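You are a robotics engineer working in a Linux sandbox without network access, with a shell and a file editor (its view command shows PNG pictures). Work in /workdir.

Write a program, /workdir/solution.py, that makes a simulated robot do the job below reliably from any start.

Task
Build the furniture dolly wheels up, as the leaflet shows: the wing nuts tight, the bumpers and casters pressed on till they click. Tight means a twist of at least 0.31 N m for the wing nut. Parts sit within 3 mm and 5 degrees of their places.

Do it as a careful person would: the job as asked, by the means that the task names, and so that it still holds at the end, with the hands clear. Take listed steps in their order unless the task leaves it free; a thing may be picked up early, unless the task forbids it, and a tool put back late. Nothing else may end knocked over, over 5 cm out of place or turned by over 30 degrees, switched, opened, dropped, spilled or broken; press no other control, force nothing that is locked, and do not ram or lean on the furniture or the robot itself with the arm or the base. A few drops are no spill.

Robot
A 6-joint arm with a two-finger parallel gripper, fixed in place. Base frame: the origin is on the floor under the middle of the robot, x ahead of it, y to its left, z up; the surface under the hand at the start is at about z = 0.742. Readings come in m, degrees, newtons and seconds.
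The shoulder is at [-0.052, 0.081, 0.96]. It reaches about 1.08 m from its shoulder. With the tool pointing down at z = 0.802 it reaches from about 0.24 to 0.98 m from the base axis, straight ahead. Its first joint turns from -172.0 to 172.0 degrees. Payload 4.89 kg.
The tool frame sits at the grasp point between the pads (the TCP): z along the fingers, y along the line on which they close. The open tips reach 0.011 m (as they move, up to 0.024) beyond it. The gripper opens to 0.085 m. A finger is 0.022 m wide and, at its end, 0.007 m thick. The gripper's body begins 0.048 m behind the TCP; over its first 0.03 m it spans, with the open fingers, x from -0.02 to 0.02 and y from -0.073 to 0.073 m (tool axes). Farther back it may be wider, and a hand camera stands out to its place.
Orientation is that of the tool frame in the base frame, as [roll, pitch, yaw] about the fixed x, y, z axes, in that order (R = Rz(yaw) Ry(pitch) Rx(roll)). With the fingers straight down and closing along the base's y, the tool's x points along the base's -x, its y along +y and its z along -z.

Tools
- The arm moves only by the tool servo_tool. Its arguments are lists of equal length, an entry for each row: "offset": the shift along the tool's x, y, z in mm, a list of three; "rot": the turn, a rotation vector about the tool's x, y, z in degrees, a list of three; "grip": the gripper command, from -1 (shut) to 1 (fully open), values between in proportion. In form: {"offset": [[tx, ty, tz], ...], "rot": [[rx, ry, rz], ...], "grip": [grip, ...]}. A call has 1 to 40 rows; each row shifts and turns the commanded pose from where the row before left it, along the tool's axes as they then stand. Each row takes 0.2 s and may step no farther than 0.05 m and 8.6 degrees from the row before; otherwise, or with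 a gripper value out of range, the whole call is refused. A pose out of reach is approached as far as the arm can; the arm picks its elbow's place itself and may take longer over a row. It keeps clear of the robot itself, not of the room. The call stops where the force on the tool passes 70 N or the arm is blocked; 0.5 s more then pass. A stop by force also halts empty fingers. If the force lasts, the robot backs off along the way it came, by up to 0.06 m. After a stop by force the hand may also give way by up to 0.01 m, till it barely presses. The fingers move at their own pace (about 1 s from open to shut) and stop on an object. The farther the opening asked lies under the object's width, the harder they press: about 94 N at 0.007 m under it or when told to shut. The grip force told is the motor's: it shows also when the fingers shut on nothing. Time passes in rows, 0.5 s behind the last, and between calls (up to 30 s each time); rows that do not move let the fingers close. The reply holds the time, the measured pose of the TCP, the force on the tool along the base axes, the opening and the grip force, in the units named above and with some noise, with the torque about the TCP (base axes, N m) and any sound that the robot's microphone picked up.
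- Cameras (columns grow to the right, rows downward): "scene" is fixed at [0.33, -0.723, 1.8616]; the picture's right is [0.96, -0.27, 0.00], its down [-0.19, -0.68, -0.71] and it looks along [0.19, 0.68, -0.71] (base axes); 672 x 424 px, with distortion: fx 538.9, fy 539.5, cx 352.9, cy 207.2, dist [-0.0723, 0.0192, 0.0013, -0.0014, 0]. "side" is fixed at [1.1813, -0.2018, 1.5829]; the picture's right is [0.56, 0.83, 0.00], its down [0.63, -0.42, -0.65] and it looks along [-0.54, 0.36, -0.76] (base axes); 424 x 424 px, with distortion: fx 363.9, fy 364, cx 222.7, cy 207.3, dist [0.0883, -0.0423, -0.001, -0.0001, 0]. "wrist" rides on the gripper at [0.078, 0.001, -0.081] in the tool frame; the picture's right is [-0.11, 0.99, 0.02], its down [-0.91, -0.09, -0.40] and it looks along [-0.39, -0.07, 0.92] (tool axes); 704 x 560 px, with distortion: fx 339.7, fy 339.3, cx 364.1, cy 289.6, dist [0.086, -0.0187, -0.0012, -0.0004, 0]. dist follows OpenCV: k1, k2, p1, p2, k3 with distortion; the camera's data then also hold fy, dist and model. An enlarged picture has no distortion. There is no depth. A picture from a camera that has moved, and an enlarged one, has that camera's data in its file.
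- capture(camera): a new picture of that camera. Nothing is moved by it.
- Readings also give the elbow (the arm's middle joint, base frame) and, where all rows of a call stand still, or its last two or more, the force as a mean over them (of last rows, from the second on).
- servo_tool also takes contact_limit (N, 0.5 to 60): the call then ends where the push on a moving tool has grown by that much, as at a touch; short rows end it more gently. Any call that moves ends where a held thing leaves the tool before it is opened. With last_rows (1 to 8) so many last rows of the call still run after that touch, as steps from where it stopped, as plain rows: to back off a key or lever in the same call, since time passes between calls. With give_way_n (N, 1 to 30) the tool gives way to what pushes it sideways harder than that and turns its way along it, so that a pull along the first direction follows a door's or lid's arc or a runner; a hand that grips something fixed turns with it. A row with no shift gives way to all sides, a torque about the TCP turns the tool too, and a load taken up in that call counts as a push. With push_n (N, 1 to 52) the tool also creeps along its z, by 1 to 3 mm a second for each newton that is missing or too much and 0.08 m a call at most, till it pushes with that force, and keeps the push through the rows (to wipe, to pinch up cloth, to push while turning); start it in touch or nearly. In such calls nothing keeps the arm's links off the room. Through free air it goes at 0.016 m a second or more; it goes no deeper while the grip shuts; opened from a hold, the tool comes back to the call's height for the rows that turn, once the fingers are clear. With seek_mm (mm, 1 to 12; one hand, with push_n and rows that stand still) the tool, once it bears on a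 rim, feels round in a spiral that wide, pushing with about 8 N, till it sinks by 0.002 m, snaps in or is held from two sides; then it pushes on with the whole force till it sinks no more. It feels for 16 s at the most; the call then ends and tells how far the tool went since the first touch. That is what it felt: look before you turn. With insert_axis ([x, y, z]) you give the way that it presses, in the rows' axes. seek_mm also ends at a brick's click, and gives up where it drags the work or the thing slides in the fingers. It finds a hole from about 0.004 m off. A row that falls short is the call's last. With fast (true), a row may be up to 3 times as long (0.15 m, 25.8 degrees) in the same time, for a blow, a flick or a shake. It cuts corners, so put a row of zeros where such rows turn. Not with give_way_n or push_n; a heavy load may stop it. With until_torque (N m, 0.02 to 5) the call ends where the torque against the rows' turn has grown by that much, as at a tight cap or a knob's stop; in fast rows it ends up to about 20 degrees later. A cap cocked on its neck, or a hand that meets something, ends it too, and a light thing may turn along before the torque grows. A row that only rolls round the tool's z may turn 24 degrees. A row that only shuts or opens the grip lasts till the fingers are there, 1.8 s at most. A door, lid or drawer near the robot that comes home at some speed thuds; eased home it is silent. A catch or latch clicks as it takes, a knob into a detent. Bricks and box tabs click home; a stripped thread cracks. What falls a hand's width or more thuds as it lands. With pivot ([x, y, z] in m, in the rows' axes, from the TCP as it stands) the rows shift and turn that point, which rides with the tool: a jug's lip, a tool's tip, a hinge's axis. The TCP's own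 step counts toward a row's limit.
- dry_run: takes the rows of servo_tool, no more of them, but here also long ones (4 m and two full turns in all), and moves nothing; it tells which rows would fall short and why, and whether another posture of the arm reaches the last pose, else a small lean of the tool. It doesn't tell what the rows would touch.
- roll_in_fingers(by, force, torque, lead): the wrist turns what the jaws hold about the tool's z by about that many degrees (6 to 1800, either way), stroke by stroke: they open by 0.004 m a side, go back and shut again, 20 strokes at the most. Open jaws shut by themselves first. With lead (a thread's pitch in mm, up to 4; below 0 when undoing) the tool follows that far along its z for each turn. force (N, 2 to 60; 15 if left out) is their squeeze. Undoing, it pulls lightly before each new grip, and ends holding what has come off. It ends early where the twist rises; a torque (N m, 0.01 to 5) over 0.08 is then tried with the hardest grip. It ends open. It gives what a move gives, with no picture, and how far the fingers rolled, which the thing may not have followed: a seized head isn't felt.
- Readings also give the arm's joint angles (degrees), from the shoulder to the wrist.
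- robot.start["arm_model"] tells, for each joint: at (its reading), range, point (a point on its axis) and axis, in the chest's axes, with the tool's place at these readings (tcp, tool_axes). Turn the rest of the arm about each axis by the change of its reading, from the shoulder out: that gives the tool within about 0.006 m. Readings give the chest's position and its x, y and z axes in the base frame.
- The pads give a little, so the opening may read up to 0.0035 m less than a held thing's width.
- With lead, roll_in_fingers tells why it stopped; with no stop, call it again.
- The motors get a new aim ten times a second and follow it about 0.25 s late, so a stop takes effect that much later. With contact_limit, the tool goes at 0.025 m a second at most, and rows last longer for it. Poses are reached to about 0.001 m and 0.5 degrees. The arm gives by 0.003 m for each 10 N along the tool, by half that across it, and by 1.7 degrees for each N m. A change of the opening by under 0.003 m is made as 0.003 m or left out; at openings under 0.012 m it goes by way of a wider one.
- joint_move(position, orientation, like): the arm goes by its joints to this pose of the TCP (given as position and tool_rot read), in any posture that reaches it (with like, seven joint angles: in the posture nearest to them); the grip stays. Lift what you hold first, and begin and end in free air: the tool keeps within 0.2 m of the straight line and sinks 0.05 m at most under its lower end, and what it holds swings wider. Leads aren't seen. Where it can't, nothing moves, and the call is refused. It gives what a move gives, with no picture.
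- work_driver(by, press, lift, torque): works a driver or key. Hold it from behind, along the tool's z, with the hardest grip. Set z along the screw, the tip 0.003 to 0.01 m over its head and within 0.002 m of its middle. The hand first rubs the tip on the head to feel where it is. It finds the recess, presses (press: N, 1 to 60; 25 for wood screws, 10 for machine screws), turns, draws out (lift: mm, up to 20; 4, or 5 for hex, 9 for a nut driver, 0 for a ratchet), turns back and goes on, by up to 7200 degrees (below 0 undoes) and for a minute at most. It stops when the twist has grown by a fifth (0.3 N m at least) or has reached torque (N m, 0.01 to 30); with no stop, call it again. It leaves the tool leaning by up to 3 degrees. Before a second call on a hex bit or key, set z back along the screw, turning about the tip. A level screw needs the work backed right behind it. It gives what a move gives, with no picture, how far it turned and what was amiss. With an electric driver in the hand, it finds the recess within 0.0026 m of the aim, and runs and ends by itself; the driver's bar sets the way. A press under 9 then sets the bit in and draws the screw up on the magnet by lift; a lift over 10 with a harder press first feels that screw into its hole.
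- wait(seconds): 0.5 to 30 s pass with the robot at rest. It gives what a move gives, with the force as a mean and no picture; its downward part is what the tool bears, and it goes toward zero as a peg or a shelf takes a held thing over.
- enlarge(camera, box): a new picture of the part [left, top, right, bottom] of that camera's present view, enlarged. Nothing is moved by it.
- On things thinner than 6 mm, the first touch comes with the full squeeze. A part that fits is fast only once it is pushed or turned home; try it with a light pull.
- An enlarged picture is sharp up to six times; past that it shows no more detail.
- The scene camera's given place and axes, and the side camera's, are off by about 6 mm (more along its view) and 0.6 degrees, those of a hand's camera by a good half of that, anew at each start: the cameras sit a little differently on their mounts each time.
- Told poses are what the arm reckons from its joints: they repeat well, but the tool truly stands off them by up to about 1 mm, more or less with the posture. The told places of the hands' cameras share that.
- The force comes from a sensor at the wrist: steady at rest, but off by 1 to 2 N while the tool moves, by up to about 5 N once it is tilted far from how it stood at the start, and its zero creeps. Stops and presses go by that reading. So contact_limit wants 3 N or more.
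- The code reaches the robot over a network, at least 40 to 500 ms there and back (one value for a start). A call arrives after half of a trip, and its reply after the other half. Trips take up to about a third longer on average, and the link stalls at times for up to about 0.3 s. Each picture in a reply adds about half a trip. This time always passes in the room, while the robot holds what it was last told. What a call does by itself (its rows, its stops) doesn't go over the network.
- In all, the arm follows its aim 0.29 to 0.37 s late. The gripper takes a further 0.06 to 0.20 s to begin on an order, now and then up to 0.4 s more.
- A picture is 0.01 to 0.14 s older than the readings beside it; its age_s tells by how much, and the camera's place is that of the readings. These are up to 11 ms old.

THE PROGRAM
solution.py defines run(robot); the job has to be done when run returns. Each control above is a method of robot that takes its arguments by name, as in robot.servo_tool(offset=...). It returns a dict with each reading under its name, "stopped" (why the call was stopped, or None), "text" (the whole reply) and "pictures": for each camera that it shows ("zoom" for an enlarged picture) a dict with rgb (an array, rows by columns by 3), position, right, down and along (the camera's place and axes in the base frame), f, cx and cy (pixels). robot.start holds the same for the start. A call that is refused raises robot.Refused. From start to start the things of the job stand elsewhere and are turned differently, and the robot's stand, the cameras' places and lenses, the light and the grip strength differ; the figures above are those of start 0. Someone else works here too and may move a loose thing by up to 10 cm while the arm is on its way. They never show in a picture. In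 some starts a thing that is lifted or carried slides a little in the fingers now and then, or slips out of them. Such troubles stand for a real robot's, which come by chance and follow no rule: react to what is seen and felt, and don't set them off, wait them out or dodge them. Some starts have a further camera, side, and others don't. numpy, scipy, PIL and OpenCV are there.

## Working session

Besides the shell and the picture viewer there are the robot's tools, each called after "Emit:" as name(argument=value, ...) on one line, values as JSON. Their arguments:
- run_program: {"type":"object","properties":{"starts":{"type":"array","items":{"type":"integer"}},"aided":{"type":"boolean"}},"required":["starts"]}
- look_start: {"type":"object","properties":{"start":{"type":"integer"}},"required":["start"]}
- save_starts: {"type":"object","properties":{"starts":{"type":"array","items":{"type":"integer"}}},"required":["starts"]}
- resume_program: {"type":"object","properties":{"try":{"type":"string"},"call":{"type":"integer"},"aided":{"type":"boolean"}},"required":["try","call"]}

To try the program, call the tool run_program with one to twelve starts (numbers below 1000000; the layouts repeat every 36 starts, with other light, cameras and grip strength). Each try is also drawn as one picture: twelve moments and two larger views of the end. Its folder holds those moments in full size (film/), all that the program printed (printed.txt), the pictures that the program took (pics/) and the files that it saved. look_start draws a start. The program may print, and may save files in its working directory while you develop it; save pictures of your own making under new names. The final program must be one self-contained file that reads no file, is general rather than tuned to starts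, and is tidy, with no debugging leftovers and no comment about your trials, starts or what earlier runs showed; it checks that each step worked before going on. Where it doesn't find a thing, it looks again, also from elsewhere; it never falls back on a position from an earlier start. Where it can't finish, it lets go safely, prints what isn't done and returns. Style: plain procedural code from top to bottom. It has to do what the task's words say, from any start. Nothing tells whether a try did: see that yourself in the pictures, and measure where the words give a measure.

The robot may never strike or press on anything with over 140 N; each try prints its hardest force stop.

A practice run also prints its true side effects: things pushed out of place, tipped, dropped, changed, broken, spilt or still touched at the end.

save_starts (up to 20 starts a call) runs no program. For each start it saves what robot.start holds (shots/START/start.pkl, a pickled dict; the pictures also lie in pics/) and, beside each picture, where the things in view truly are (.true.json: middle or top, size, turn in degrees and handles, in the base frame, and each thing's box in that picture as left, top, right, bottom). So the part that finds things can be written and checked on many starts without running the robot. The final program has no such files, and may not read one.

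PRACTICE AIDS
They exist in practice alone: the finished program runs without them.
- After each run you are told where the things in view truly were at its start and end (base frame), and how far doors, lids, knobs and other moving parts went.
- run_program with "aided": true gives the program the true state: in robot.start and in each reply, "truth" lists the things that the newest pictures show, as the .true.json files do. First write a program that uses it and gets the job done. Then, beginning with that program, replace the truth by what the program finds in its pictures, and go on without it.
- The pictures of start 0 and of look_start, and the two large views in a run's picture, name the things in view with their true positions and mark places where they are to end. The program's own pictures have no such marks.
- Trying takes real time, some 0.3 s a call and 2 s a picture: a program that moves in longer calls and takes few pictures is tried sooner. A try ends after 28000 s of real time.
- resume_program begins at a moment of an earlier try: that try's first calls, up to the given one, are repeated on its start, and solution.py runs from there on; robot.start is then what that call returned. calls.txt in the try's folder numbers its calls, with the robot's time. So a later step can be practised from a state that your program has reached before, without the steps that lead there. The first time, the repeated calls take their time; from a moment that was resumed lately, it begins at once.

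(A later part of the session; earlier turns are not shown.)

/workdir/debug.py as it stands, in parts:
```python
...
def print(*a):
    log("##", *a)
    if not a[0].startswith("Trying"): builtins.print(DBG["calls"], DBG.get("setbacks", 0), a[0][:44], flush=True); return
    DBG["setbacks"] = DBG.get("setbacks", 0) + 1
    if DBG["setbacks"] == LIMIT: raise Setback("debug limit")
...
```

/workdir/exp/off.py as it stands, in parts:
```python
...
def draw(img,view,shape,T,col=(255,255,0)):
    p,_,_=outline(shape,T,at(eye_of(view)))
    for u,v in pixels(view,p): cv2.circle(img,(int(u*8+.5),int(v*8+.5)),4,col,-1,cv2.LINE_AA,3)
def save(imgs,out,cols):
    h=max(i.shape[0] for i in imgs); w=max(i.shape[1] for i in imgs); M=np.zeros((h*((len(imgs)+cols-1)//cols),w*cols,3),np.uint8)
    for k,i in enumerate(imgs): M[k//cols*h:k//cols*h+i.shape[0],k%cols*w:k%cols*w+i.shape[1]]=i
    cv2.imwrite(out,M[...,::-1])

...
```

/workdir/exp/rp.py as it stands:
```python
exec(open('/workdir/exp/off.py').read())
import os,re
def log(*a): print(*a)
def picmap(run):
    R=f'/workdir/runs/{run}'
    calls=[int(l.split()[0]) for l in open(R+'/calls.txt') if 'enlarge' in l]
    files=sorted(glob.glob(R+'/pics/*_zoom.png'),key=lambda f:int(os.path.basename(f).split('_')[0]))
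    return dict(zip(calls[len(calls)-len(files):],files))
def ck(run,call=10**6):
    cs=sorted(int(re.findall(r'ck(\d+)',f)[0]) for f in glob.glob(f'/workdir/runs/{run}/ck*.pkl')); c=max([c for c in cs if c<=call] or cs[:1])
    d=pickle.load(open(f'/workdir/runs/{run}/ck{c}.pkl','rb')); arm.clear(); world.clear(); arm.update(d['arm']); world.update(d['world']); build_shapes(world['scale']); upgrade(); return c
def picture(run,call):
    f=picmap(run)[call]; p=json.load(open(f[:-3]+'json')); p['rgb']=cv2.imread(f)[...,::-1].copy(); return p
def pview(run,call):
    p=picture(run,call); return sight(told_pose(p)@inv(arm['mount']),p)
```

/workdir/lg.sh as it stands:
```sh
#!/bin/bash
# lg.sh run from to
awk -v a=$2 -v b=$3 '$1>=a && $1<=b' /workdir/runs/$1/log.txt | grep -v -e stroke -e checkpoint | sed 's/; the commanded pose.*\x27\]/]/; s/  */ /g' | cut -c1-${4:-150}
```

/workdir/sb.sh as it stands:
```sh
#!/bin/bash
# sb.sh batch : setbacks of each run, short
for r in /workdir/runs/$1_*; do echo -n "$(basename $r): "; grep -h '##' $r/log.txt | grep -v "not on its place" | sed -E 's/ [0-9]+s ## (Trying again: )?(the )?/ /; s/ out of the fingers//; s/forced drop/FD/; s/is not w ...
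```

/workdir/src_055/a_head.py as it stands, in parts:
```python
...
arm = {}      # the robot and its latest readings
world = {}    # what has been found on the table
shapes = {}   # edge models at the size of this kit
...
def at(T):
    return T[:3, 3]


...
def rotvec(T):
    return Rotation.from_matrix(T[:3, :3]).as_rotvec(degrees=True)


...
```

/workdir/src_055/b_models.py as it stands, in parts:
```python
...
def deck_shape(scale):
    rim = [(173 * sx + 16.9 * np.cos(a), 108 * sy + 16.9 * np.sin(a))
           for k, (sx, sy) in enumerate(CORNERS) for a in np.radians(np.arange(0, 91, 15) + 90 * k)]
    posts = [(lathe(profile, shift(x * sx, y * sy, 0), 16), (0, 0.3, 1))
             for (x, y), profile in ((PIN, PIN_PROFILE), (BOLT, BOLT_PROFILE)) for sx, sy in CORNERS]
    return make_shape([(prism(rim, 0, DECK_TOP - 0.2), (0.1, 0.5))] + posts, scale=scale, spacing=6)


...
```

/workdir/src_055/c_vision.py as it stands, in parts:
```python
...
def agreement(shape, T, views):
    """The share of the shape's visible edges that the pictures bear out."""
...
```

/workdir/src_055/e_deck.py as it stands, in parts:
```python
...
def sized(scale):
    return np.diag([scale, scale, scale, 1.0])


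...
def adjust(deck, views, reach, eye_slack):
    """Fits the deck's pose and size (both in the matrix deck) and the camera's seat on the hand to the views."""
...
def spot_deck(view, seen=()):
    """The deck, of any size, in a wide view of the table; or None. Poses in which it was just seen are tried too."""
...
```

Emit:
run_program(starts=[69,105,67,103,66,68,70,71,59,65,63,64])

```text
start 69: the program ran to its end; ended at 1593 s after 967 calls; force stops 0; side effects: none; picture: runs/059_start69/film.png
truly, at the start (base frame, m): caster batten middle [0.367, 0.679, 0.751], turned 43.0 degrees; caster batten middle [0.459, 0.942, 0.751], turned 145.0 degrees; washer middle [0.735, 0.121, 0.76], turned 122.0 degrees; washer middle [0.801, 0.181, 0.76], turned -60.0 degrees; washer middle [0.863, 0.241, 0.76], turned 137.0 degrees; washer middle [0.924, 0.3, 0.76], turned -45.0 degrees; corner bumper middle [0.272, 0.744, 0.746], turned 148.0 degrees; wing nut middle [1.027, 0.182, 0.749], turned 22.0 degrees; caster middle [0.565, 0.243, 0.754], turned -5.0 degrees; corner bumper middle [0.385, 0.82, 0.746], turned 85.0 degrees; wing nut middle [1.062, 0.25, 0.749], turned -110.0 degrees; caster middle [0.744, 0.238, 0.778], turned -46.0 degrees; corner bumper middle [0.175, 0.806, 0.746], turned -160.0 degrees; wing nut middle [0.826, 0.001, 0.749], turned -48.0 degrees; caster middle [1.001, 0.438, 0.754], turned 27.0 degrees; corner bumper middle [0.289, 0.96, 0.746], turned 145.0 degrees
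truly, at the end (base frame, m): caster batten middle [0.636, 0.533, 0.771], turned -46.0 degrees; caster batten middle [0.539, 0.44, 0.771], turned -46.0 degrees; washer middle [0.601, 0.57, 0.784], turned 155.0 degrees; washer middle [0.503, 0.477, 0.784], turned -28.0 degrees; washer middle [0.672, 0.495, 0.784], turned 150.0 degrees; washer middle [0.576, 0.402, 0.784], turned -44.0 degrees; corner bumper middle [0.806, 0.432, 0.765], turned 109.0 degrees; wing nut middle [0.672, 0.495, 0.797], turned -95.0 degrees; caster middle [0.638, 0.336, 0.8], turned -46.0 degrees; corner bumper middle [0.542, 0.707, 0.765], turned 68.0 degrees; wing nut middle [0.575, 0.402, 0.797], turned 73.0 degrees; caster middle [0.735, 0.431, 0.8], turned -46.0 degrees; corner bumper middle [0.633, 0.266, 0.765], turned 103.0 degrees; wing nut middle [0.6, 0.57, 0.797], turned -94.0 degrees; caster middle [0.447, 0.537, 0.8], turned -46.0 degrees; corner bumper middle [0.369, 0.541, 0.765], turned 119.0 degrees
967 4 The dolly is built.

start 105: the program ran to its end; ended at 1485 s after 963 calls; force stops 0; side effects: none; picture: runs/059_start105/film.png
truly, at the start (base frame, m): caster batten middle [0.367, 0.679, 0.751], turned 43.0 degrees; caster batten middle [0.459, 0.942, 0.751], turned 145.0 degrees; washer middle [0.735, 0.121, 0.76], turned 122.0 degrees; washer middle [0.801, 0.181, 0.76], turned -60.0 degrees; washer middle [0.863, 0.241, 0.76], turned 137.0 degrees; washer middle [0.924, 0.3, 0.76], turned -45.0 degrees; corner bumper middle [0.272, 0.744, 0.746], turned 148.0 degrees; wing nut middle [1.027, 0.182, 0.749], turned 22.0 degrees; caster middle [0.566, 0.242, 0.754], turned -5.0 degrees; corner bumper middle [0.385, 0.82, 0.746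], turned 85.0 degrees; wing nut middle [1.062, 0.25, 0.749], turned -110.0 degrees; caster middle [0.744, 0.238, 0.778], turned -46.0 degrees; corner bumper middle [0.175, 0.806, 0.746], turned -160.0 degrees; wing nut middle [0.826, 0.001, 0.749], turned -48.0 degrees; caster middle [1.003, 0.438, 0.754], turned 26.0 degrees; corner bumper middle [0.289, 0.96, 0.746], turned 145.0 degrees
truly, at the end (base frame, m): caster batten middle [0.639, 0.556, 0.771], turned -50.0 degrees; caster batten middle [0.535, 0.47, 0.771], turned -50.0 degrees; washer middle [0.605, 0.595, 0.784], turned 155.0 degrees; washer middle [0.502, 0.51, 0.784], turned -27.0 degrees; washer middle [0.672, 0.515, 0.784], turned 151.0 degrees; washer middle [0.568, 0.429, 0.784], turned -42.0 degrees; corner bumper middle [0.801, 0.442, 0.765], turned 108.0 degrees; wing nut middle [0.672, 0.515, 0.797], turned -104.0 degrees; caster middle [0.627, 0.361, 0.8], turned -50.0 degrees; corner bumper middle [0.558, 0.736, 0.765], turned 65.0 degrees; wing nut middle [0.568, 0.429, 0.797], turned 67.0 degrees; caster middle [0.73, 0.446, 0.8], turned -50.0 degrees; corner bumper middle [0.616, 0.289, 0.765], turned 130.0 degrees; wing nut middle [0.605, 0.595, 0.797], turned -100.0 degrees; caster middle [0.449, 0.574, 0.8], turned -50.0 degrees; corner bumper middle [0.373, 0.582, 0.765], turned 116.0 degrees
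963 2 The dolly is built.

start 67: the program ran to its end; ended at 1683 s after 991 calls; force stops 0; side effects: none; picture: runs/059_start67/film.png
truly, at the start (base frame, m): caster batten middle [0.507, 0.521, 0.745], turned 26.0 degrees; caster batten middle [0.457, 0.603, 0.745], turned 18.0 degrees; washer middle [0.734, -0.016, 0.753], turned -56.0 degrees; washer middle [0.801, 0.024, 0.753], turned -50.0 degrees; washer middle [0.866, 0.063, 0.753], turned -67.0 degrees; washer middle [0.933, 0.103, 0.753], turned 137.0 degrees; corner bumper middle [0.517, 0.772, 0.74], turned 56.0 degrees; wing nut middle [0.789, -0.156, 0.743], turned -146.0 degrees; caster middle [0.51, 0.271, 0.748], turned 137.0 degrees; corner bumper middle [0.387, 0.697, 0.74], turned 77.0 degrees; wing nut middle [0.886, -0.091, 0.743], turned 156.0 degrees; caster middle [0.858, 0.358, 0.748], turned 77.0 degrees; corner bumper middle [0.266, 0.737, 0.74], turned -26.0 degrees; wing nut middle [0.922, 0.27, 0.743], turned 21.0 degrees; caster middle [0.626, 0.077, 0.748], turned -66.0 degrees; corner bumper middle [0.728, 0.785, 0.74], turned -127.0 degrees
truly, at the end (base frame, m): caster batten middle [0.727, 0.361, 0.763], turned -61.0 degrees; caster batten middle [0.621, 0.301, 0.763], turned -61.0 degrees; washer middle [0.704, 0.402, 0.774], turned -18.0 degrees; washer middle [0.599, 0.343, 0.774], turned -12.0 degrees; washer middle [0.75, 0.32, 0.774], turned -58.0 degrees; washer middle [0.645, 0.261, 0.774], turned 146.0 degrees; corner bumper middle [0.684, 0.533, 0.758], turned 45.0 degrees; wing nut middle [0.703, 0.402, 0.786], turned 23.0 degrees; caster middle [0.684, 0.19, 0.789], turned -61.0 degrees; corner bumper middle [0.664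, 0.129, 0.758], turned 37.0 degrees; wing nut middle [0.598, 0.342, 0.786], turned 27.0 degrees; caster middle [0.668, 0.467, 0.789], turned -61.0 degrees; corner bumper middle [0.852, 0.235, 0.758], turned -77.0 degrees; wing nut middle [0.749, 0.32, 0.786], turned -162.0 degrees; caster middle [0.79, 0.25, 0.789], turned -60.0 degrees; corner bumper middle [0.496, 0.427, 0.758], turned -137.0 degrees
991 2 The dolly is built.

start 103: the program ran to its end; ended at 586 s after 449 calls; force stops 0; side effects: none; picture: runs/059_start103/film.png
truly, at the start (base frame, m): caster batten middle [0.507, 0.521, 0.745], turned 26.0 degrees; caster batten middle [0.457, 0.603, 0.745], turned 18.0 degrees; washer middle [0.734, -0.016, 0.753], turned -56.0 degrees; washer middle [0.801, 0.024, 0.753], turned -50.0 degrees; washer middle [0.866, 0.063, 0.753], turned -67.0 degrees; washer middle [0.933, 0.103, 0.753], turned 137.0 degrees; corner bumper middle [0.517, 0.772, 0.74], turned 56.0 degrees; wing nut middle [0.789, -0.156, 0.743], turned -146.0 degrees; caster middle [0.518, 0.269, 0.748], turned 152.0 degrees; corner bumper middle [0.387, 0.697, 0.74], turned 77.0 degrees; wing nut middle [0.886, -0.091, 0.743], turned 156.0 degrees; caster middle [0.859, 0.358, 0.748], turned 77.0 degrees; corner bumper middle [0.266, 0.737, 0.74], turned -26.0 degrees; wing nut middle [0.922, 0.27, 0.743], turned 21.0 degrees; caster middle [0.615, 0.08, 0.748], turned -60.0 degrees; corner bumper middle [0.728, 0.785, 0.74], turned -127.0 degrees
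truly, at the end (base frame, m): caster batten middle [0.507, 0.521, 0.745], turned 26.0 degrees; caster batten middle [0.457, 0.603, 0.745], turned 18.0 degrees; washer middle [0.734, -0.016, 0.753], turned -56.0 degrees; washer middle [0.801, 0.024, 0.753], turned -50.0 degrees; washer middle [0.866, 0.063, 0.753], turned -67.0 degrees; washer middle [0.933, 0.103, 0.753], turned 137.0 degrees; corner bumper middle [0.517, 0.772, 0.74], turned 56.0 degrees; wing nut middle [0.789, -0.156, 0.743], turned -146.0 degrees; caster middle [0.459, 0.675, 0.748], turned -40.0 degrees; corner bumper middle [0.387, 0.697, 0.74], turned 77.0 degrees; wing nut middle [0.886, -0.091, 0.743], turned 156.0 degrees; caster middle [0.859, 0.358, 0.748], turned 77.0 degrees; corner bumper middle [0.266, 0.737, 0.74], turned -26.0 degrees; wing nut middle [0.922, 0.27, 0.743], turned 21.0 degrees; caster middle [0.615, 0.08, 0.748], turned -60.0 degrees; corner bumper middle [0.728, 0.785, 0.74], turned -127.0 degrees
446 14 Giving up: debug limit.
449 14 Not done: 4 x bumper, 2 x batten, 4 x washer

start 66: the program ran to its end; ended at 2702 s after 1473 calls; force stops 0; side effects: none; picture: runs/059_start66/film.png
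truly, at the start (base frame, m): caster batten middle [0.033, 0.65, 0.761], turned 55.0 degrees; caster batten middle [0.022, 0.777, 0.761], turned 46.0 degrees; washer middle [0.456, 0.227, 0.769], turned -12.0 degrees; washer middle [0.495, 0.299, 0.769], turned -24.0 degrees; washer middle [0.536, 0.37, 0.769], turned -51.0 degrees; washer middle [0.577, 0.446, 0.769], turned 148.0 degrees; corner bumper middle [-0.271, 0.731, 0.755], turned -175.0 degrees; wing nut middle [0.647, 0.201, 0.759], turned -77.0 degrees; caster middle [0.292, 0.272, 0.763], turned -108.0 degrees; corner bumper middle [-0.07, 0.792, 0.755], turned -122.0 degrees; wing nut middle [0.578, 0.28, 0.767], turned 112.0 degrees; caster middle [0.486, 0.591, 0.763], turned 83.0 degrees; corner bumper middle [0.107, 0.961, 0.755], turned -66.0 degrees; wing nut middle [0.607, 0.105, 0.759], turned 97.0 degrees; caster middle [0.596, 0.66, 0.763], turned 122.0 degrees; corner bumper middle [0.002, 0.874, 0.755], turned -86.0 degrees
truly, at the end (base frame, m): caster batten middle [0.27, 0.576, 0.779], turned -32.0 degrees; caster batten middle [0.2, 0.467, 0.779], turned -32.0 degrees; washer middle [0.228, 0.603, 0.792], turned 42.0 degrees; washer middle [0.158, 0.493, 0.792], turned 25.0 degrees; washer middle [0.312, 0.549, 0.792], turned -30.0 degrees; washer middle [0.242, 0.441, 0.792], turned 160.0 degrees; corner bumper middle [0.451, 0.521, 0.774], turned 91.0 degrees; wing nut middle [0.312, 0.549, 0.804], turned 160.0 degrees; caster middle [0.385, 0.504, 0.807], turned -32.0 degrees; corner bumper middle [0.328, 0.327, 0.774], turned 174.0 degrees; wing nut middle [0.159, 0.494, 0.804], turned -10.0 degrees; caster middle [0.315, 0.395, 0.807], turned -32.0 degrees; corner bumper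 middle [0.02, 0.522, 0.774], turned -57.0 degrees; wing nut middle [0.228, 0.602, 0.804], turned -7.0 degrees; caster middle [0.594, 0.664, 0.763], turned 120.0 degrees; corner bumper middle [0.143, 0.716, 0.774], turned -60.0 degrees
1471 7 No caster is found that the hand can take.
1473 7 Not done: 1 x caster.

start 68: the program ran to its end; ended at 1325 s after 855 calls; force stops 0; side effects: none; picture: runs/059_start68/film.png
truly, at the start (base frame, m): caster batten middle [0.498, 0.651, 0.756], turned 23.0 degrees; caster batten middle [0.442, 0.737, 0.756], turned 24.0 degrees; washer middle [0.7, 0.091, 0.764], turned -46.0 degrees; washer middle [0.765, 0.127, 0.764], turned -85.0 degrees; washer middle [0.833, 0.163, 0.764], turned 119.0 degrees; washer middle [0.899, 0.199, 0.764], turned 120.0 degrees; corner bumper middle [0.339, 0.801, 0.752], turned -63.0 degrees; wing nut middle [0.849, -0.003, 0.754], turned -81.0 degrees; caster middle [0.697, -0.035, 0.759], turned -151.0 degrees; corner bumper middle [0.247, 0.747, 0.752], turned -22.0 degrees; wing nut middle [0.856, 0.347, 0.754], turned 36.0 degrees; caster middle [0.733, 0.188, 0.78], turned -61.0 degrees; corner bumper middle [0.396, 0.948, 0.752], turned 156.0 degrees; wing nut middle [0.898, 0.024, 0.754], turned 28.0 degrees; caster middle [0.988, 0.414, 0.759], turned 104.0 degrees; corner bumper middle [0.473, 0.854, 0.752], turned -36.0 degrees
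truly, at the end (base frame, m): caster batten middle [0.653, 0.433, 0.773], turned 98.0 degrees; caster batten middle [0.537, 0.417, 0.773], turned 98.0 degrees; washer middle [0.647, 0.477, 0.784], turned -18.0 degrees; washer middle [0.531, 0.462, 0.784], turned -42.0 degrees; washer middle [0.658, 0.387, 0.784], turned 131.0 degrees; washer middle [0.543, 0.372, 0.784], turned 139.0 degrees; corner bumper middle [0.513, 0.246, 0.769], turned -106.0 degrees; wing nut middle [0.647, 0.477, 0.796], turned -106.0 degrees; caster middle [0.553, 0.294, 0.799], turned -82.0 degrees; corner bumper middle [0.721, 0.274, 0.769], turned -74.0 degrees; wing nut middle [0.659, 0.387, 0.796], turned -116.0 degrees; caster middle [0.669, 0.31, 0.799], turned -82.0 degrees; corner bumper middle [0.469, 0.575, 0.769], turned 122.0 degrees; wing nut middle [0.531, 0.461, 0.796], turned -109.0 degrees; caster middle [0.521, 0.534, 0.799], turned -82.0 degrees; corner bumper middle [0.676, 0.603, 0.769], turned -60.0 degrees
855 1 The dolly is built.

start 70: the program ran to its end; ended at 1536 s after 896 calls; force stops 0; side effects: none; picture: runs/059_start70/film.png
truly, at the start (base frame, m): caster batten middle [0.241, 0.734, 0.759], turned 51.0 degrees; caster batten middle [0.143, 0.745, 0.759], turned 59.0 degrees; washer middle [0.587, 0.26, 0.767], turned 135.0 degrees; washer middle [0.641, 0.313, 0.767], turned 132.0 degrees; washer middle [0.696, 0.37, 0.767], turned 122.0 degrees; washer middle [0.752, 0.426, 0.767], turned 149.0 degrees; corner bumper middle [-0.011, 0.73, 0.755], turned -94.0 degrees; wing nut middle [0.902, 0.299, 0.758], turned -13.0 degrees; caster middle [0.442, 0.332, 0.762], turned 131.0 degrees; corner bumper middle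 [0.007, 0.897, 0.755], turned 144.0 degrees; wing nut middle [0.717, 0.133, 0.758], turned -126.0 degrees; caster middle [0.591, 0.365, 0.784], turned -34.0 degrees; corner bumper middle [0.33, 0.949, 0.755], turned -29.0 degrees; wing nut middle [0.907, 0.387, 0.758], turned 155.0 degrees; caster middle [0.646, 0.421, 0.784], turned -45.0 degrees; corner bumper middle [0.209, 0.955, 0.755], turned -98.0 degrees
truly, at the end (base frame, m): caster batten middle [0.411, 0.555, 0.777], turned 131.0 degrees; caster batten middle [0.502, 0.635, 0.777], turned 131.0 degrees; washer middle [0.471, 0.67, 0.789], turned 167.0 degrees; washer middle [0.38, 0.59, 0.789], turned -160.0 degrees; washer middle [0.533, 0.6, 0.789], turned 178.0 degrees; washer middle [0.442, 0.52, 0.789], turned 175.0 degrees; corner bumper middle [0.651, 0.538, 0.772], turned -152.0 degrees; wing nut middle [0.533, 0.6, 0.8], turned -112.0 degrees; caster middle [0.422, 0.726, 0.804], turned -49.0 degrees; corner bumper middle [0.489, 0.395, 0.772], turned 86.0 degrees; wing nut middle [0.471, 0.67, 0.8], turned 71.0 degrees; caster middle [0.586, 0.538, 0.804], turned -48.0 degrees; corner bumper middle [0.261, 0.653, 0.772], turned -27.0 degrees; wing nut middle [0.442, 0.52, 0.8], turned 15.0 degrees; caster middle [0.495, 0.458, 0.804], turned -48.0 degrees; corner bumper middle [0.424, 0.796, 0.772], turned -117.0 degrees
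896 2 The dolly is built.

start 71: the program ran to its end; ended at 1965 s after 951 calls; force stops 0; side effects: none; picture: runs/059_start71/film.png
truly, at the start (base frame, m): caster batten middle [0.428, 0.667, 0.76], turned 24.0 degrees; caster batten middle [0.252, 0.669, 0.76], turned 20.0 degrees; washer middle [0.6, 0.077, 0.768], turned -33.0 degrees; washer middle [0.658, 0.132, 0.768], turned -31.0 degrees; washer middle [0.718, 0.185, 0.768], turned -45.0 degrees; washer middle [0.773, 0.239, 0.768], turned 133.0 degrees; corner bumper middle [0.395, 0.886, 0.755], turned 24.0 degrees; wing nut middle [0.735, 0.103, 0.766], turned 53.0 degrees; caster middle [0.766, -0.053, 0.763], turned -39.0 degrees; corner bumper middle [0.242, 0.75, 0.755], turned 66.0 degrees; wing nut middle [0.947, 0.191, 0.758], turned -71.0 degrees; caster middle [0.465, 0.195, 0.763], turned 166.0 degrees; corner bumper middle [0.112, 0.692, 0.755], turned -117.0 degrees; wing nut middle [0.839, 0.061, 0.758], turned -45.0 degrees; caster middle [0.713, 0.478, 0.763], turned 97.0 degrees; corner bumper middle [0.283, 0.839, 0.755], turned -142.0 degrees
truly, at the end (base frame, m): caster batten middle [0.447, 0.393, 0.778], turned -52.0 degrees; caster batten middle [0.543, 0.469, 0.778], turned -52.0 degrees; washer middle [0.515, 0.506, 0.789], turned 8.0 degrees; washer middle [0.418, 0.432, 0.789], turned 12.0 degrees; washer middle [0.573, 0.431, 0.789], turned -9.0 degrees; washer middle [0.476, 0.356, 0.789], turned 136.0 degrees; corner bumper middle [0.302, 0.501, 0.773], turned 13.0 degrees; wing nut middle [0.418, 0.431, 0.801], turned 153.0 degrees; caster middle [0.623, 0.366, 0.804], turned -52.0 degrees; corner bumper middle [0.515,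 0.226, 0.773], turned 13.0 degrees; wing nut middle [0.476, 0.356, 0.801], turned 138.0 degrees; caster middle [0.526, 0.29, 0.804], turned -52.0 degrees; corner bumper middle [0.688, 0.36, 0.773], turned 171.0 degrees; wing nut middle [0.573, 0.431, 0.801], turned 141.0 degrees; caster middle [0.468, 0.566, 0.804], turned -52.0 degrees; corner bumper middle [0.476, 0.636, 0.773], turned -115.0 degrees
951 0 The dolly is built.

start 59: the program ran to its end; ended at 1378 s after 881 calls; force stops 0; side effects: none; picture: runs/059_start59/film.png
truly, at the start (base frame, m): caster batten middle [0.221, 0.705, 0.754], turned -129.0 degrees; caster batten middle [0.159, 0.76, 0.754], turned 49.0 degrees; washer middle [0.619, 0.269, 0.761], turned -32.0 degrees; washer middle [0.672, 0.325, 0.761], turned 133.0 degrees; washer middle [0.723, 0.381, 0.761], turned -42.0 degrees; washer middle [0.776, 0.434, 0.761], turned -63.0 degrees; corner bumper middle [-0.002, 0.775, 0.749], turned 31.0 degrees; wing nut middle [0.49, 0.268, 0.752], turned 128.0 degrees; caster middle [0.57, 0.319, 0.777], turned -44.0 degrees; corner bumper middle [0.161, 0.988, 0.749], turned 93.0 degrees; wing nut middle [0.697, 0.148, 0.752], turned -141.0 degrees; caster middle [0.835, 0.226, 0.756], turned -100.0 degrees; corner bumper middle [0.1, 0.968, 0.749], turned 66.0 degrees; wing nut middle [0.432, 0.329, 0.752], turned -45.0 degrees; caster middle [0.674, 0.427, 0.777], turned -44.0 degrees; corner bumper middle [0.27, 0.943, 0.749], turned 27.0 degrees
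truly, at the end (base frame, m): caster batten middle [0.466, 0.599, 0.771], turned 140.0 degrees; caster batten middle [0.391, 0.507, 0.771], turned -40.0 degrees; washer middle [0.431, 0.626, 0.782], turned 26.0 degrees; washer middle [0.356, 0.537, 0.782], turned 162.0 degrees; washer middle [0.501, 0.569, 0.782], turned 15.0 degrees; washer middle [0.426, 0.479, 0.782], turned -38.0 degrees; corner bumper middle [0.623, 0.527, 0.766], turned -29.0 degrees; wing nut middle [0.357, 0.537, 0.793], turned -28.0 degrees; caster middle [0.561, 0.519, 0.796], turned -39.0 degrees; corner bumper middle [0.235, 0.579, 0.766], turned 83.0 degrees; wing nut middle [0.501, 0.569, 0.793], turned -43.0 degrees; caster middle [0.376, 0.674, 0.796], turned -40.0 degrees; corner bumper middle [0.368, 0.739, 0.766], turned 46.0 degrees; wing nut middle [0.432, 0.627, 0.793], turned 154.0 degrees; caster middle [0.486, 0.428, 0.796], turned -40.0 degrees; corner bumper middle [0.489, 0.366, 0.766], turned -18.0 degrees
881 0 The dolly is built.

start 65: the program ran to its end; ended at 1406 s after 858 calls; force stops 0; side effects: none; picture: runs/059_start65/film.png
truly, at the start (base frame, m): caster batten middle [0.414, 0.719, 0.757], turned 41.0 degrees; caster batten middle [0.371, 0.773, 0.757], turned 40.0 degrees; washer middle [0.669, 0.126, 0.766], turned 137.0 degrees; washer middle [0.731, 0.178, 0.766], turned 128.0 degrees; washer middle [0.796, 0.234, 0.766], turned -34.0 degrees; washer middle [0.859, 0.289, 0.766], turned 137.0 degrees; corner bumper middle [0.186, 0.659, 0.752], turned 169.0 degrees; wing nut middle [0.533, 0.21, 0.755], turned -113.0 degrees; caster middle [0.854, 0.057, 0.76], turned -70.0 degrees; corner bumper middle [0.182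, 0.747, 0.752], turned 100.0 degrees; wing nut middle [0.748, 0.011, 0.755], turned -119.0 degrees; caster middle [0.681, 0.239, 0.783], turned -36.0 degrees; corner bumper middle [0.206, 0.835, 0.752], turned 84.0 degrees; wing nut middle [0.782, 0.484, 0.755], turned 142.0 degrees; caster middle [0.745, 0.293, 0.783], turned -50.0 degrees; corner bumper middle [0.275, 0.934, 0.752], turned 93.0 degrees
truly, at the end (base frame, m): caster batten middle [0.576, 0.523, 0.776], turned -48.0 degrees; caster batten middle [0.478, 0.438, 0.776], turned -48.0 degrees; washer middle [0.542, 0.561, 0.789], turned 178.0 degrees; washer middle [0.444, 0.475, 0.789], turned -169.0 degrees; washer middle [0.608, 0.486, 0.789], turned 15.0 degrees; washer middle [0.511, 0.399, 0.789], turned 156.0 degrees; corner bumper middle [0.736, 0.419, 0.771], turned 121.0 degrees; wing nut middle [0.542, 0.561, 0.801], turned -2.0 degrees; caster middle [0.489, 0.621, 0.804], turned -49.0 degrees; corner bumper middle [0.561, 0.265, 0.771], turned 43.0 degrees; wing nut middle [0.444, 0.475, 0.801], turned -1.0 degrees; caster middle [0.668, 0.42, 0.804], turned -48.0 degrees; corner bumper middle [0.492, 0.696, 0.771], turned 56.0 degrees; wing nut middle [0.609, 0.486, 0.801], turned -11.0 degrees; caster middle [0.57, 0.334, 0.804], turned -49.0 degrees; corner bumper middle [0.317, 0.542, 0.771], turned 75.0 degrees
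858 1 The dolly is built.

start 63: the program ran to its end; ended at 1700 s after 823 calls; force stops 0; side effects: none; picture: runs/059_start63/film.png
truly, at the start (base frame, m): caster batten middle [0.198, 0.739, 0.76], turned 50.0 degrees; caster batten middle [0.067, 0.732, 0.759], turned 59.0 degrees; washer middle [0.587, 0.189, 0.768], turned 131.0 degrees; washer middle [0.638, 0.257, 0.768], turned 160.0 degrees; washer middle [0.686, 0.321, 0.768], turned 164.0 degrees; washer middle [0.734, 0.389, 0.768], turned -51.0 degrees; corner bumper middle [-0.116, 0.663, 0.754], turned -34.0 degrees; wing nut middle [0.399, 0.297, 0.757], turned -25.0 degrees; caster middle [0.527, 0.234, 0.785], turned -36.0 degrees; corner bumper middle [0.076, 0.87, 0.754], turned -107.0 degrees; wing nut middle [0.906, 0.545, 0.757], turned 119.0 degrees; caster middle [0.576, 0.301, 0.785], turned -24.0 degrees; corner bumper middle [0.262, 0.966, 0.754], turned 34.0 degrees; wing nut middle [0.766, 0.504, 0.757], turned 2.0 degrees; caster middle [0.741, 0.117, 0.762], turned 20.0 degrees; corner bumper middle [-0.039, 0.824, 0.754], turned -116.0 degrees
truly, at the end (base frame, m): caster batten middle [0.366, 0.456, 0.778], turned -34.0 degrees; caster batten middle [0.438, 0.561, 0.778], turned -34.0 degrees; washer middle [0.397, 0.589, 0.79], turned -172.0 degrees; washer middle [0.325, 0.483, 0.79], turned -152.0 degrees; washer middle [0.479, 0.533, 0.79], turned 177.0 degrees; washer middle [0.407, 0.428, 0.79], turned -36.0 degrees; corner bumper middle [0.617, 0.499, 0.773], turned -89.0 degrees; wing nut middle [0.398, 0.589, 0.803], turned 150.0 degrees; caster middle [0.55, 0.484, 0.806], turned -34.0 degrees; corner bumper middle [0.318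, 0.705, 0.773], turned -171.0 degrees; wing nut middle [0.407, 0.427, 0.803], turned 140.0 degrees; caster middle [0.478, 0.38, 0.806], turned -34.0 degrees; corner bumper middle [0.188, 0.517, 0.773], turned 23.0 degrees; wing nut middle [0.479, 0.533, 0.803], turned 135.0 degrees; caster middle [0.332, 0.633, 0.806], turned -35.0 degrees; corner bumper middle [0.487, 0.311, 0.773], turned 151.0 degrees
823 1 The dolly is built.

start 64: the program ran to its end; ended at 1539 s after 846 calls; force stops 0; side effects: none; picture: runs/059_start64/film.png
truly, at the start (base frame, m): caster batten middle [0.346, 0.665, 0.756], turned 43.0 degrees; caster batten middle [0.308, 0.722, 0.756], turned 40.0 degrees; washer middle [0.667, 0.137, 0.764], turned -37.0 degrees; washer middle [0.712, 0.2, 0.764], turned 132.0 degrees; washer middle [0.755, 0.264, 0.764], turned -55.0 degrees; washer middle [0.8, 0.328, 0.764], turned 148.0 degrees; corner bumper middle [0.219, 0.882, 0.751], turned 118.0 degrees; wing nut middle [0.661, 0.064, 0.754], turned 126.0 degrees; caster middle [0.529, 0.234, 0.759], turned -14.0 degrees; corner bumper middle [0.177, 0.728, 0.751], turned 125.0 degrees; wing nut middle [0.454, 0.307, 0.754], turned 170.0 degrees; caster middle [0.821, 0.058, 0.759], turned -118.0 degrees; corner bumper middle [0.448, 0.874, 0.751], turned 37.0 degrees; wing nut middle [0.755, 0.495, 0.754], turned -19.0 degrees; caster middle [0.699, 0.305, 0.78], turned -35.0 degrees; corner bumper middle [0.413, 0.935, 0.751], turned -127.0 degrees
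truly, at the end (base frame, m): caster batten middle [0.573, 0.538, 0.773], turned -49.0 degrees; caster batten middle [0.483, 0.458, 0.773], turned -48.0 degrees; washer middle [0.543, 0.572, 0.785], turned 16.0 degrees; washer middle [0.453, 0.492, 0.785], turned 151.0 degrees; washer middle [0.604, 0.502, 0.785], turned -22.0 degrees; washer middle [0.514, 0.422, 0.785], turned 164.0 degrees; corner bumper middle [0.561, 0.298, 0.769], turned 63.0 degrees; wing nut middle [0.452, 0.492, 0.797], turned -172.0 degrees; caster middle [0.568, 0.363, 0.8], turned -49.0 degrees; corner bumper middle [0.722, 0.441, 0.769], turned 116.0 degrees; wing nut middle [0.542, 0.572, 0.797], turned -147.0 degrees; caster middle [0.493, 0.628, 0.8], turned -49.0 degrees; corner bumper middle [0.495, 0.697, 0.769], turned 27.0 degrees; wing nut middle [0.514, 0.423, 0.797], turned 19.0 degrees; caster middle [0.658, 0.442, 0.8], turned -48.0 degrees; corner bumper middle [0.334, 0.554, 0.769], turned -135.0 degrees
846 1 The dolly is built.
```

```bash
cd /workdir; ./sb.sh 059
```

```text
059_start103: 181 fingers met something beside the caster;212 fingers met something beside the bumper;224 fingers met something beside the bumper;236 fingers met something beside the bumper;278 fingers met something beside the bumper;290 fingers met something beside the bumper;302 fingers met something beside the bumper;314 fingers met something beside the bumper;356 fingers met something beside the bumper;368 fingers met something beside the bumper;380 fingers met something beside the bumper;392 fingers met something beside the bumper;434 fingers met something beside the bumper;446 fingers met something beside the bumper;446 Giving up: debug limit;449 Not done: 4 x bumper, 2 x batten, 4 x washer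, 4 x nut

059_start105: 651 noshut nut;820 arm was stopped on its way;963 The dolly is built;

059_start59: 881 The dolly is built;

059_start63: 271 batten slipped;823 The dolly is built;

059_start64: 197 bumper moved;846 The dolly is built;

059_start65: 203 bumper moved;858 The dolly is built;

059_start66: 749 caster moved;901 caster slipped;944 caster slipped;970 caster slipped;991 caster slipped;1471 No caster is found that the hand can take;1473 Not done: 1 x caster;

059_start67: 786 caster moved;801 there is no room for the fingers;991 The dolly is built;

059_start68: 795 hand has no free way;855 The dolly is built;

059_start69: 221 bumper slipped;361 fingertips missed the batten;690 noshut nut;967 The dolly is built;

059_start70: 760 caster moved;820 there is no room for the fingers;896 The dolly is built;

059_start71: 951 The dolly is built;
```

```bash
cd /workdir; head -4 runs/059_start103/log.txt | cut -c1-200; head -4 runs/059_start67/log.txt | cut -c1-200; ./lg.sh 059_start103 172 226 170; cat src/e_deck.py
```

```text
26 48s deck [671.9 330.8 722.9] -59.94 97.19 [-2.7 -3.6 -3.3] [0.2 0.4 0. ] 0.82
30 56s leaflet 0.16 [ -6. 255.   0.] 0.0
36 63s rack 0.96
41 63s found washer [ 331.6 -119.2   19.4] 1.0 1.0
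26 47s deck [671.5 330.7 732.1] -59.88 97.16 [ 0.7 -2.6  1. ] [ 0.1 -0.4 -0.2] 0.92
30 55s leaflet 0.2 [ -6. 250.   0.] -0.0
36 62s rack 0.98
41 62s found washer [ 331.9 -120.1   19.4] 1.0 1.0
175 184s inspect caster [552.1 149. 14.2] 0.86 False [[0.9, 0.05, 0.43, 1054.52], [0.43, -0.0, -0.9, -42.84], [-0.05, 1.0, -0.02, 738.55]]
175 184s found caster [515. 144. 15.6] -0.02 0.86
175 184s plan caster [ -13. -174. 15.] 31.1 10.86 13.33 [ 11. 8. 7. -51.] False
178 192s confirm caster [1.5 1.9 0.3] [-0.5 -0.5 0.1] 0.93
180 194s confirm caster [0.3 0.1 0. ] [-0. -0. -0.2] 0.92
181 197s ## Trying again: the fingers met something beside the caster.
189 206s found caster [ -13.5 -174. 15.3] -0.02 0.94
189 206s plan caster [ -14. -174. 15.] 31.1 11.38 14.49 [ 18. -6. -7. 137.] False
192 216s confirm caster [-0.5 -1.9 0.7] [-1.2 -0.6 0.2] 0.94
194 218s confirm caster [ 0.1 -0.1 0. ] [-0. -0. 0.1] 0.97
196 224s gripped caster 30.7 31.1 71.5 [0.4 0.6 3.4]
197 224s in hand [-0. 0.3 -0.1] [ 0.1 -0.1 -0.5] [0.2 0.3 0.3] [ 0.4 -0.3 -0.1] 0.93
198 226s aside [-414.2 2.5 18. ] [ 0. 1. -0.1] [50.2 10.9 -1.1 -0.6]
206 242s found caster [-412.3 0.3 15.8] -0.04 0.96
206 242s plan bumper [-554. -148. -0.] 42.77 9.46 0.0 [64. -0. -0. 4.] [ 7. 0. 0. -3.]
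209 248s confirm bumper [0.3 0.7 0. ] [ 0. -0. -0.] 0.99
211 250s confirm bumper [0.3 0.2 0. ] [ 0. -0. -0.2] 1.0
212 252s ## Trying again: the fingers met something beside the bumper.
218 261s found bumper [-554.4 -147.4 0. ] 1.0 0.99
218 261s plan bumper [-554. -147. 0.] 42.77 9.46 0.05 [ 64. 0. 0. -26.] [ 7. 0. 0. -3.]
221 266s confirm bumper [-0.2 0.6 0. ] [ 0. 0. -0.1] 0.98
223 268s confirm bumper [ 0.2 -0.1 0. ] [ 0. 0. -0.] 1.0
224 271s ## Trying again: the fingers met something beside the bumper.

# ---------------------------------------------------------------- finding the deck, truing the camera

def sized(scale):
    return np.diag([scale, scale, scale, 1.0])


def outward(point):
    """The bearing of a point from the arm's first joint."""
    return bearing(point - arm["base"])


def lookout(azimuth, radius=620.0, height=260.0):
    """A tool pose high over the table, from which the camera looks down on it."""
    return hand(apply(shift(*arm["base"]) @ rz(azimuth), [radius, 0, height]), azimuth)


def swing_round(azimuth, radius):
    """Rises, and goes to a lookout on an arc round the robot."""
    here = outward(at(arm["T"]))
    stops = [lookout(stop, radius) for stop in np.linspace(here, azimuth, int(abs(azimuth - here) / 40) + 2)[1:]]
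    go(raised(arm["aim"], stops[0][2, 3] - arm["aim"][2, 3]), *stops, rest=2)


def adjust(deck, views, reach, eye_slack):
    """Fits the deck's pose and size (both in the matrix deck) and the camera's seat on the hand to the views."""
    shape = shapes["plain deck"]
    slack = np.r_[30, 30, 8, 0.05, 0.05, 10, 0.05, np.full(3, 4 * eye_slack), np.full(3, 0.5 * eye_slack)]
    so_far = np.r_[np.zeros(7), at(arm["eye_fix"]), rotvec(arm["eye_fix"])]
    for span in np.geomspace(reach, 1.0, 7):
        rows = []
        for view in views:
            points, across, ways, weight, clearness = find_edges(shape, deck, view, span)
            eye, spokes = eye_of(view), points - at(deck)
            rows.append(np.c_[across, np.radians(np.cross(spokes, across)), (spokes * across).sum(1),
                              -across @ eye[:3, :3], -np.radians(np.cross(points - at(eye), across)) @ eye[:3, :3],
                              ways, weight * clearness])
        rows = np.vstack(rows)
        step = robust_step(rows[:, :13], rows[:, 13], rows[:, 14], 0.5 * span, slack, so_far)
        so_far += step
        deck = shift(*step[:3]) @ turned(deck, step[3:6], at(deck)) @ sized(1 + step[6])
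        arm["eye_fix"] = arm["eye_fix"] @ shift(*step[7:10]) @ turn(step[10:])
    return deck, agreement(shape, deck, views)


def spot_deck(view, seen=()):
    """The deck, of any size, in a wide view of the table; or None. Poses in which it was just seen are tried too."""
    arm["dazzled"] = bool((view["rgb"].min(2) > WHITE).mean() > 0.2)
    eye = eye_of(view)
    below = shift(*at(eye)[:2] + 0.5 * eye[:2, 2] * (at(eye)[2] - TABLE_ABOUT), TABLE_ABOUT)
    guesses = [below @ rz(yaw) @ sized(scale) for yaw in range(0, 180, 3) for scale in np.geomspace(0.86, 1.15, 9)]
    starts = search(shapes["plain deck"], guesses, view, 350, 4) + list(seen)
    deck, score = best_fit(adjust(T, [view], 14, 1e-4) for T in starts)
    return deck if score > 0.55 else None


def find_deck():
    """Sweeps the camera round the robot till it has the deck; then looks at it from many sides."""
    shapes["plain deck"] = deck_shape(1.0)
    first = outward(at(arm["T"]))
    for radius, azimuth in itertools.product((540, 680), sorted(range(-90, 91, 30), key=lambda a: abs(a - first))):
        try:
            swing_round(azimuth, radius)
            deck = spot_deck(look())
            if deck is not None and measure_deck(deck):
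                return True
        except MISHAPS as setback:
            print("Trying again: %s." % setback)
    return False


def measure_deck(deck):
    """Finds the table's height, the kit's size and the camera's true seat from views of the deck; tells if it could."""
    swing_round(outward(at(deck)), 560)
    views = [look()]
    deck = spot_deck(views[0], [deck])
    if deck is None:
        return False
    if deck[:3, 1] @ (at(deck) - arm["base"]) < 0:
        deck = deck @ rz(180)
    away = bearing(deck[:3, 1])
    for x in (170, -170):
        go(hand(apply(deck, [x, -40, 220]), away), rest=2)
        views.append(look(apply(deck, shapes["plain deck"]["cloud"]), 25))
    deck, score = adjust(deck, views, 10, 1.0)
    for sx, sy, heading, tilt in ((-1, -1, 140, 0), (-1, 1, 50, 0), (1, 1, -40, 0), (1, -1, -130, 0),
                                  (-1, -1, -90, -35), (1, -1, -90, 30)):
        if score < 0.6:
            return False
        bolt = apply(deck, [sx * BOLT[0], sy * BOLT[1], BOLT_TOP])
        go(hand(bolt, away + heading, tilt) @ shift(0, 0, -55), rest=2)
        views += [look(apply(deck, shapes["plain deck"]["cloud"]), 15), look(bolt, 25)]
        deck, score = adjust(deck, views, 4, 1.0)
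    log("deck", at(deck), bearing(deck[:3, 0]), norm(deck[:3, 0]) * 100, at(arm["eye_fix"]), rotvec(arm["eye_fix"]), score)  #D
    world.update(scale=norm(deck[:3, 0]), level=at(deck)[2], deck=shift(*at(deck)) @ rz(bearing(deck[:3, 0])))
    world["bench"] = world["deck"]
    build_shapes(world["scale"])
    return score > 0.6
```

```bash
cd /workdir && grep -E " (plan|found|aside|##|inspect) " runs/059_start66/log.txt | awk '$1>=885' | sed 's/  */ /g' | cut -c1-110 | head -42; grep -E "found caster|leaflet" runs/059_start66/log.txt | head -12 | cut -c1-110
```

```text
891 1800s plan caster [227. 295. 17.] None True
891 1800s plan caster [419. 257. 16.] 51.71 12.81 2.05 [ 31. 0. -3. 125.] [ 89. -90. -39. -25.]
901 1822s ## Trying again: the caster slipped out of the fingers.
906 1832s ## Trying again: the caster is not on its place.
916 1853s inspect caster [512.8 376.8 9. ] 0.82 True [[0.09, 0.15, 0.98, 819.0], [0.02, -0.99, 0.15, 549.61], 
916 1853s found caster [477.8 336.7 18.1] -0.09 0.82
916 1853s plan caster [227. 296. 17.] None True
916 1853s plan caster [478. 337. 18.] 10.34 7.69 20.7 [20. 16. 31. 21.] False
926 1898s aside [369.6 227.9 19.3] [ 0.1 1. -0.1] [ 28.4 49.9 3.7 -88.2]
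934 1917s found caster [367.8 226.1 16.1] -0.01 0.93
934 1917s plan caster [368. 226. 16.] 51.71 8.75 1.18 [34. 2. -1. 94.] [ 89. -90. -39. -10.]
944 1937s ## Trying again: the caster slipped out of the fingers.
949 1946s ## Trying again: the caster is not on its place.
959 1968s inspect caster [410.8 333.6 23.6] 0.81 True [[0.09, 0.23, 0.97, 717.53], [0.02, -0.97, 0.23, 572.55]
959 1968s found caster [380. 301.4 17.9] -0.09 0.81
959 1968s plan caster [228. 296. 17.] None True
959 1968s plan caster [380. 301. 18.] 10.34 7.47 20.72 [23. 15. 31. 20.] False
969 2013s aside [422.1 215.1 19.3] [ 0.1 1. -0.1] [ 30.3 48.7 -13.2 -74.1]
970 2017s ## Trying again: the caster slipped out of the fingers.
976 2027s found caster [380.2 286.8 17. ] -0.05 0.73
982 2041s inspect caster [338.3 297.1 15.2] 0.92 False [[-0.95, -0.05, -0.29, 703.86], [-0.29, 0.01, 0.96, 555
982 2041s found caster [377.7 279.6 16.7] -0.02 0.92
982 2041s plan caster [228. 296. 17.] None True
982 2041s plan caster [378. 280. 17.] 51.71 8.47 1.36 [35. 2. -2. 98.] [ 89. -90. -39. -10.]
991 2061s ## Trying again: the caster slipped out of the fingers.
997 2073s found caster [366.3 280.1 16.3] -0.02 0.9
997 2073s plan caster [228. 296. 17.] None True
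997 2073s plan caster [366. 280. 16.] 51.71 8.74 1.47 [ 36. 2. -2. 108.] [ 89. -90. -39. -10.]
1021 2125s found caster [-132.5 -64.2 46.5] 1.0 1.0
1021 2125s plan caster [-133. -64. 47.] 28.96 27.31 0.14 [72. -0. -0. 36.] [ 69. 0. 0. 102.]
1048 2174s plan caster [228. 295. 17.] None True
1048 2174s plan caster [228. 295. 17.] [39.4 -6.9 0. ] False
1060 2203s found caster [228.1 295.7 16.5] -0.02 0.9
1060 2203s plan caster [228. 296. 16.] None True
1060 2203s plan caster [228. 296. 16.] [39.4 -6.9 0. ] False
1072 2233s found caster [228. 295.7 16.4] -0.02 0.91
1072 2233s plan caster [228. 296. 16.] None True
1072 2233s plan caster [228. 296. 16.] [39.4 -6.9 0. ] False
1199 2356s found caster [224.8 297.4 16.6] -0.02 0.92
1202 2375s plan caster [225. 297. 17.] None True
1202 2375s plan caster [225. 297. 17.] [39.4 -6.9 0. ] False
1214 2403s found caster [224.6 297.8 16.4] -0.02 0.9
30 61s leaflet 0.23 [ -6. 240.   0.] -0.0
138 160s found caster [163.7 182.2  16.4] -0.02 0.9
158 182s found caster [420.3 253.9  16.4] -0.02 0.87
160 182s found caster [228.6 293.4  16.6] -0.02 0.9
214 349s found caster [ 193.6 -174.9   16.9] -0.03 0.94
760 1540s found caster [ 102.9 -157.8   17. ] -0.03 0.99
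783 1588s found caster [-132.4  -64.5   46.6] 1.0 1.0
828 1669s found caster [289.7 199.7  16.3] -0.02 0.92
852 1724s found caster [-133.   -64.3   46.6] 1.0 1.0
916 1853s found caster [477.8 336.7  18.1] -0.09 0.82
934 1917s found caster [367.8 226.1  16.1] -0.01 0.93
959 1968s found caster [380.  301.4  17.9] -0.09 0.81
```

```bash
cd /workdir && cat > exp/cal.py <<'E'
exec(open('/workdir/exp/rp.py').read())
def calib(run,show=False):
    ck(run,0); shapes["plain deck"]=deck_shape(1.0); arm['gap']=85; arm['held']=None
    n=int(open(f'/workdir/runs/{run}/log.txt').readline().split()[0])
    cs=[c for c in sorted(picmap(run)) if c<=n][-15:]
    return [pview(run,c) for c in cs]
if __name__=='__main__':
    run=sys.argv[1]; V=calib(run); shape=shapes['plain deck']
    final=world['deck']@sized(world['scale'])
    print([round(agreement(shape,final,[v]),2) for v in V])
    ims=[]
    for v in V[1:]:
        im=v['rgb'].copy(); draw(im,v,shape,final,(255,0,255)); ims.append(cv2.resize(im,None,fx=.45,fy=.45,interpolation=cv2.INTER_AREA))
    save(ims[2:],'v/a.png',4)
    arm['eye_fix']=np.eye(4)
    deck=spot_deck(V[0]); print(at(deck),norm(deck[:3,0]))
    for k in range(3,16,2):
        deck,s=adjust(deck,V[:k],10 if k==3 else 4,1.0); print(k,at(deck),norm(deck[:3,0]).round(4),at(arm['eye_fix']),rotvec(arm['eye_fix']),round(s,2))
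E
python3 exp/cal.py 059_start103; for f in runs/04[3-7]*/log.txt runs/05[2-9]*/log.txt; do head -1 $f | grep " deck " | sed 's/.*\] \(-\?[0-9.]*\) \([0-9.]*\) \[\(.*\)\] \[.*\] /\3 /' | awk '{printf "%s/%s ", $3,$4}'; done
```

```text
[np.float64(0.84), np.float64(0.91), np.float64(0.96), np.float64(0.94), np.float64(0.92), np.float64(0.88), np.float64(0.92), np.float64(0.95), np.float64(0.9), np.float64(0.95), np.float64(0.98), np.float64(0.37), np.float64(0.47), np.float64(0.54), np.float64(0.66)]
[672.1  328.19 742.75] 0.9379413258377758
3 [675.01 333.6  725.99] 0.972 [-1.76  1.44 -3.9 ] [0.19 0.39 0.05] 0.89
5 [674.8  332.24 722.7 ] 0.972 [-2.75 -1.   -1.4 ] [0.18 0.39 0.06] 0.8
7 [672.78 331.11 722.19] 0.972 [-2.74 -3.19 -2.07] [0.19 0.38 0.05] 0.83
9 [671.91 330.76 722.59] 0.972 [-2.76 -3.78 -3.02] [0.18 0.38 0.04] 0.91
11 [671.96 330.77 722.78] 0.972 [-2.77 -3.66 -3.18] [0.18 0.38 0.03] 0.91
13 [671.95 330.77 722.82] 0.972 [-2.73 -3.64 -3.21] [0.18 0.38 0.03] 0.85
15 [671.93 330.76 722.9 ] 0.9719 [-2.71 -3.62 -3.26] [0.18 0.38 0.03] 0.82
-4.3/0.88 2.9/0.91 -0.9/0.9 -2./0.91 3.8/0.89 5.2/0.92 4./0.92 -5.3/0.89 -6.3/0.92 -2.7/0.9 3./0.91 5.5/0.92 2.1/0.92 4.3/0.91 -1./0.89 -4.6/0.9 -2./0.91 -0.2/0.9 1.7/0.88 3.2/0.89 6.4/0.91 4.8/0.9 2.2/0.89 8.1/0.84 -0.3/0.91 2.7/0.86 -2.1/0.91 2.9/0.88 -5./0.89 1.7/0.89 -0.6/0.87 0.7/0.9 -5.9/0.92 0.5/0.9 -3.3/0.82 6.8/0.93 -2.5/0.89 0.7/0.9 1.4/0.91 2.2/0.89 -4.4/0.92 1./0.92 6.1/0.91 1.1/0.9 -7.1/0.92 -4.3/0.93 
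```

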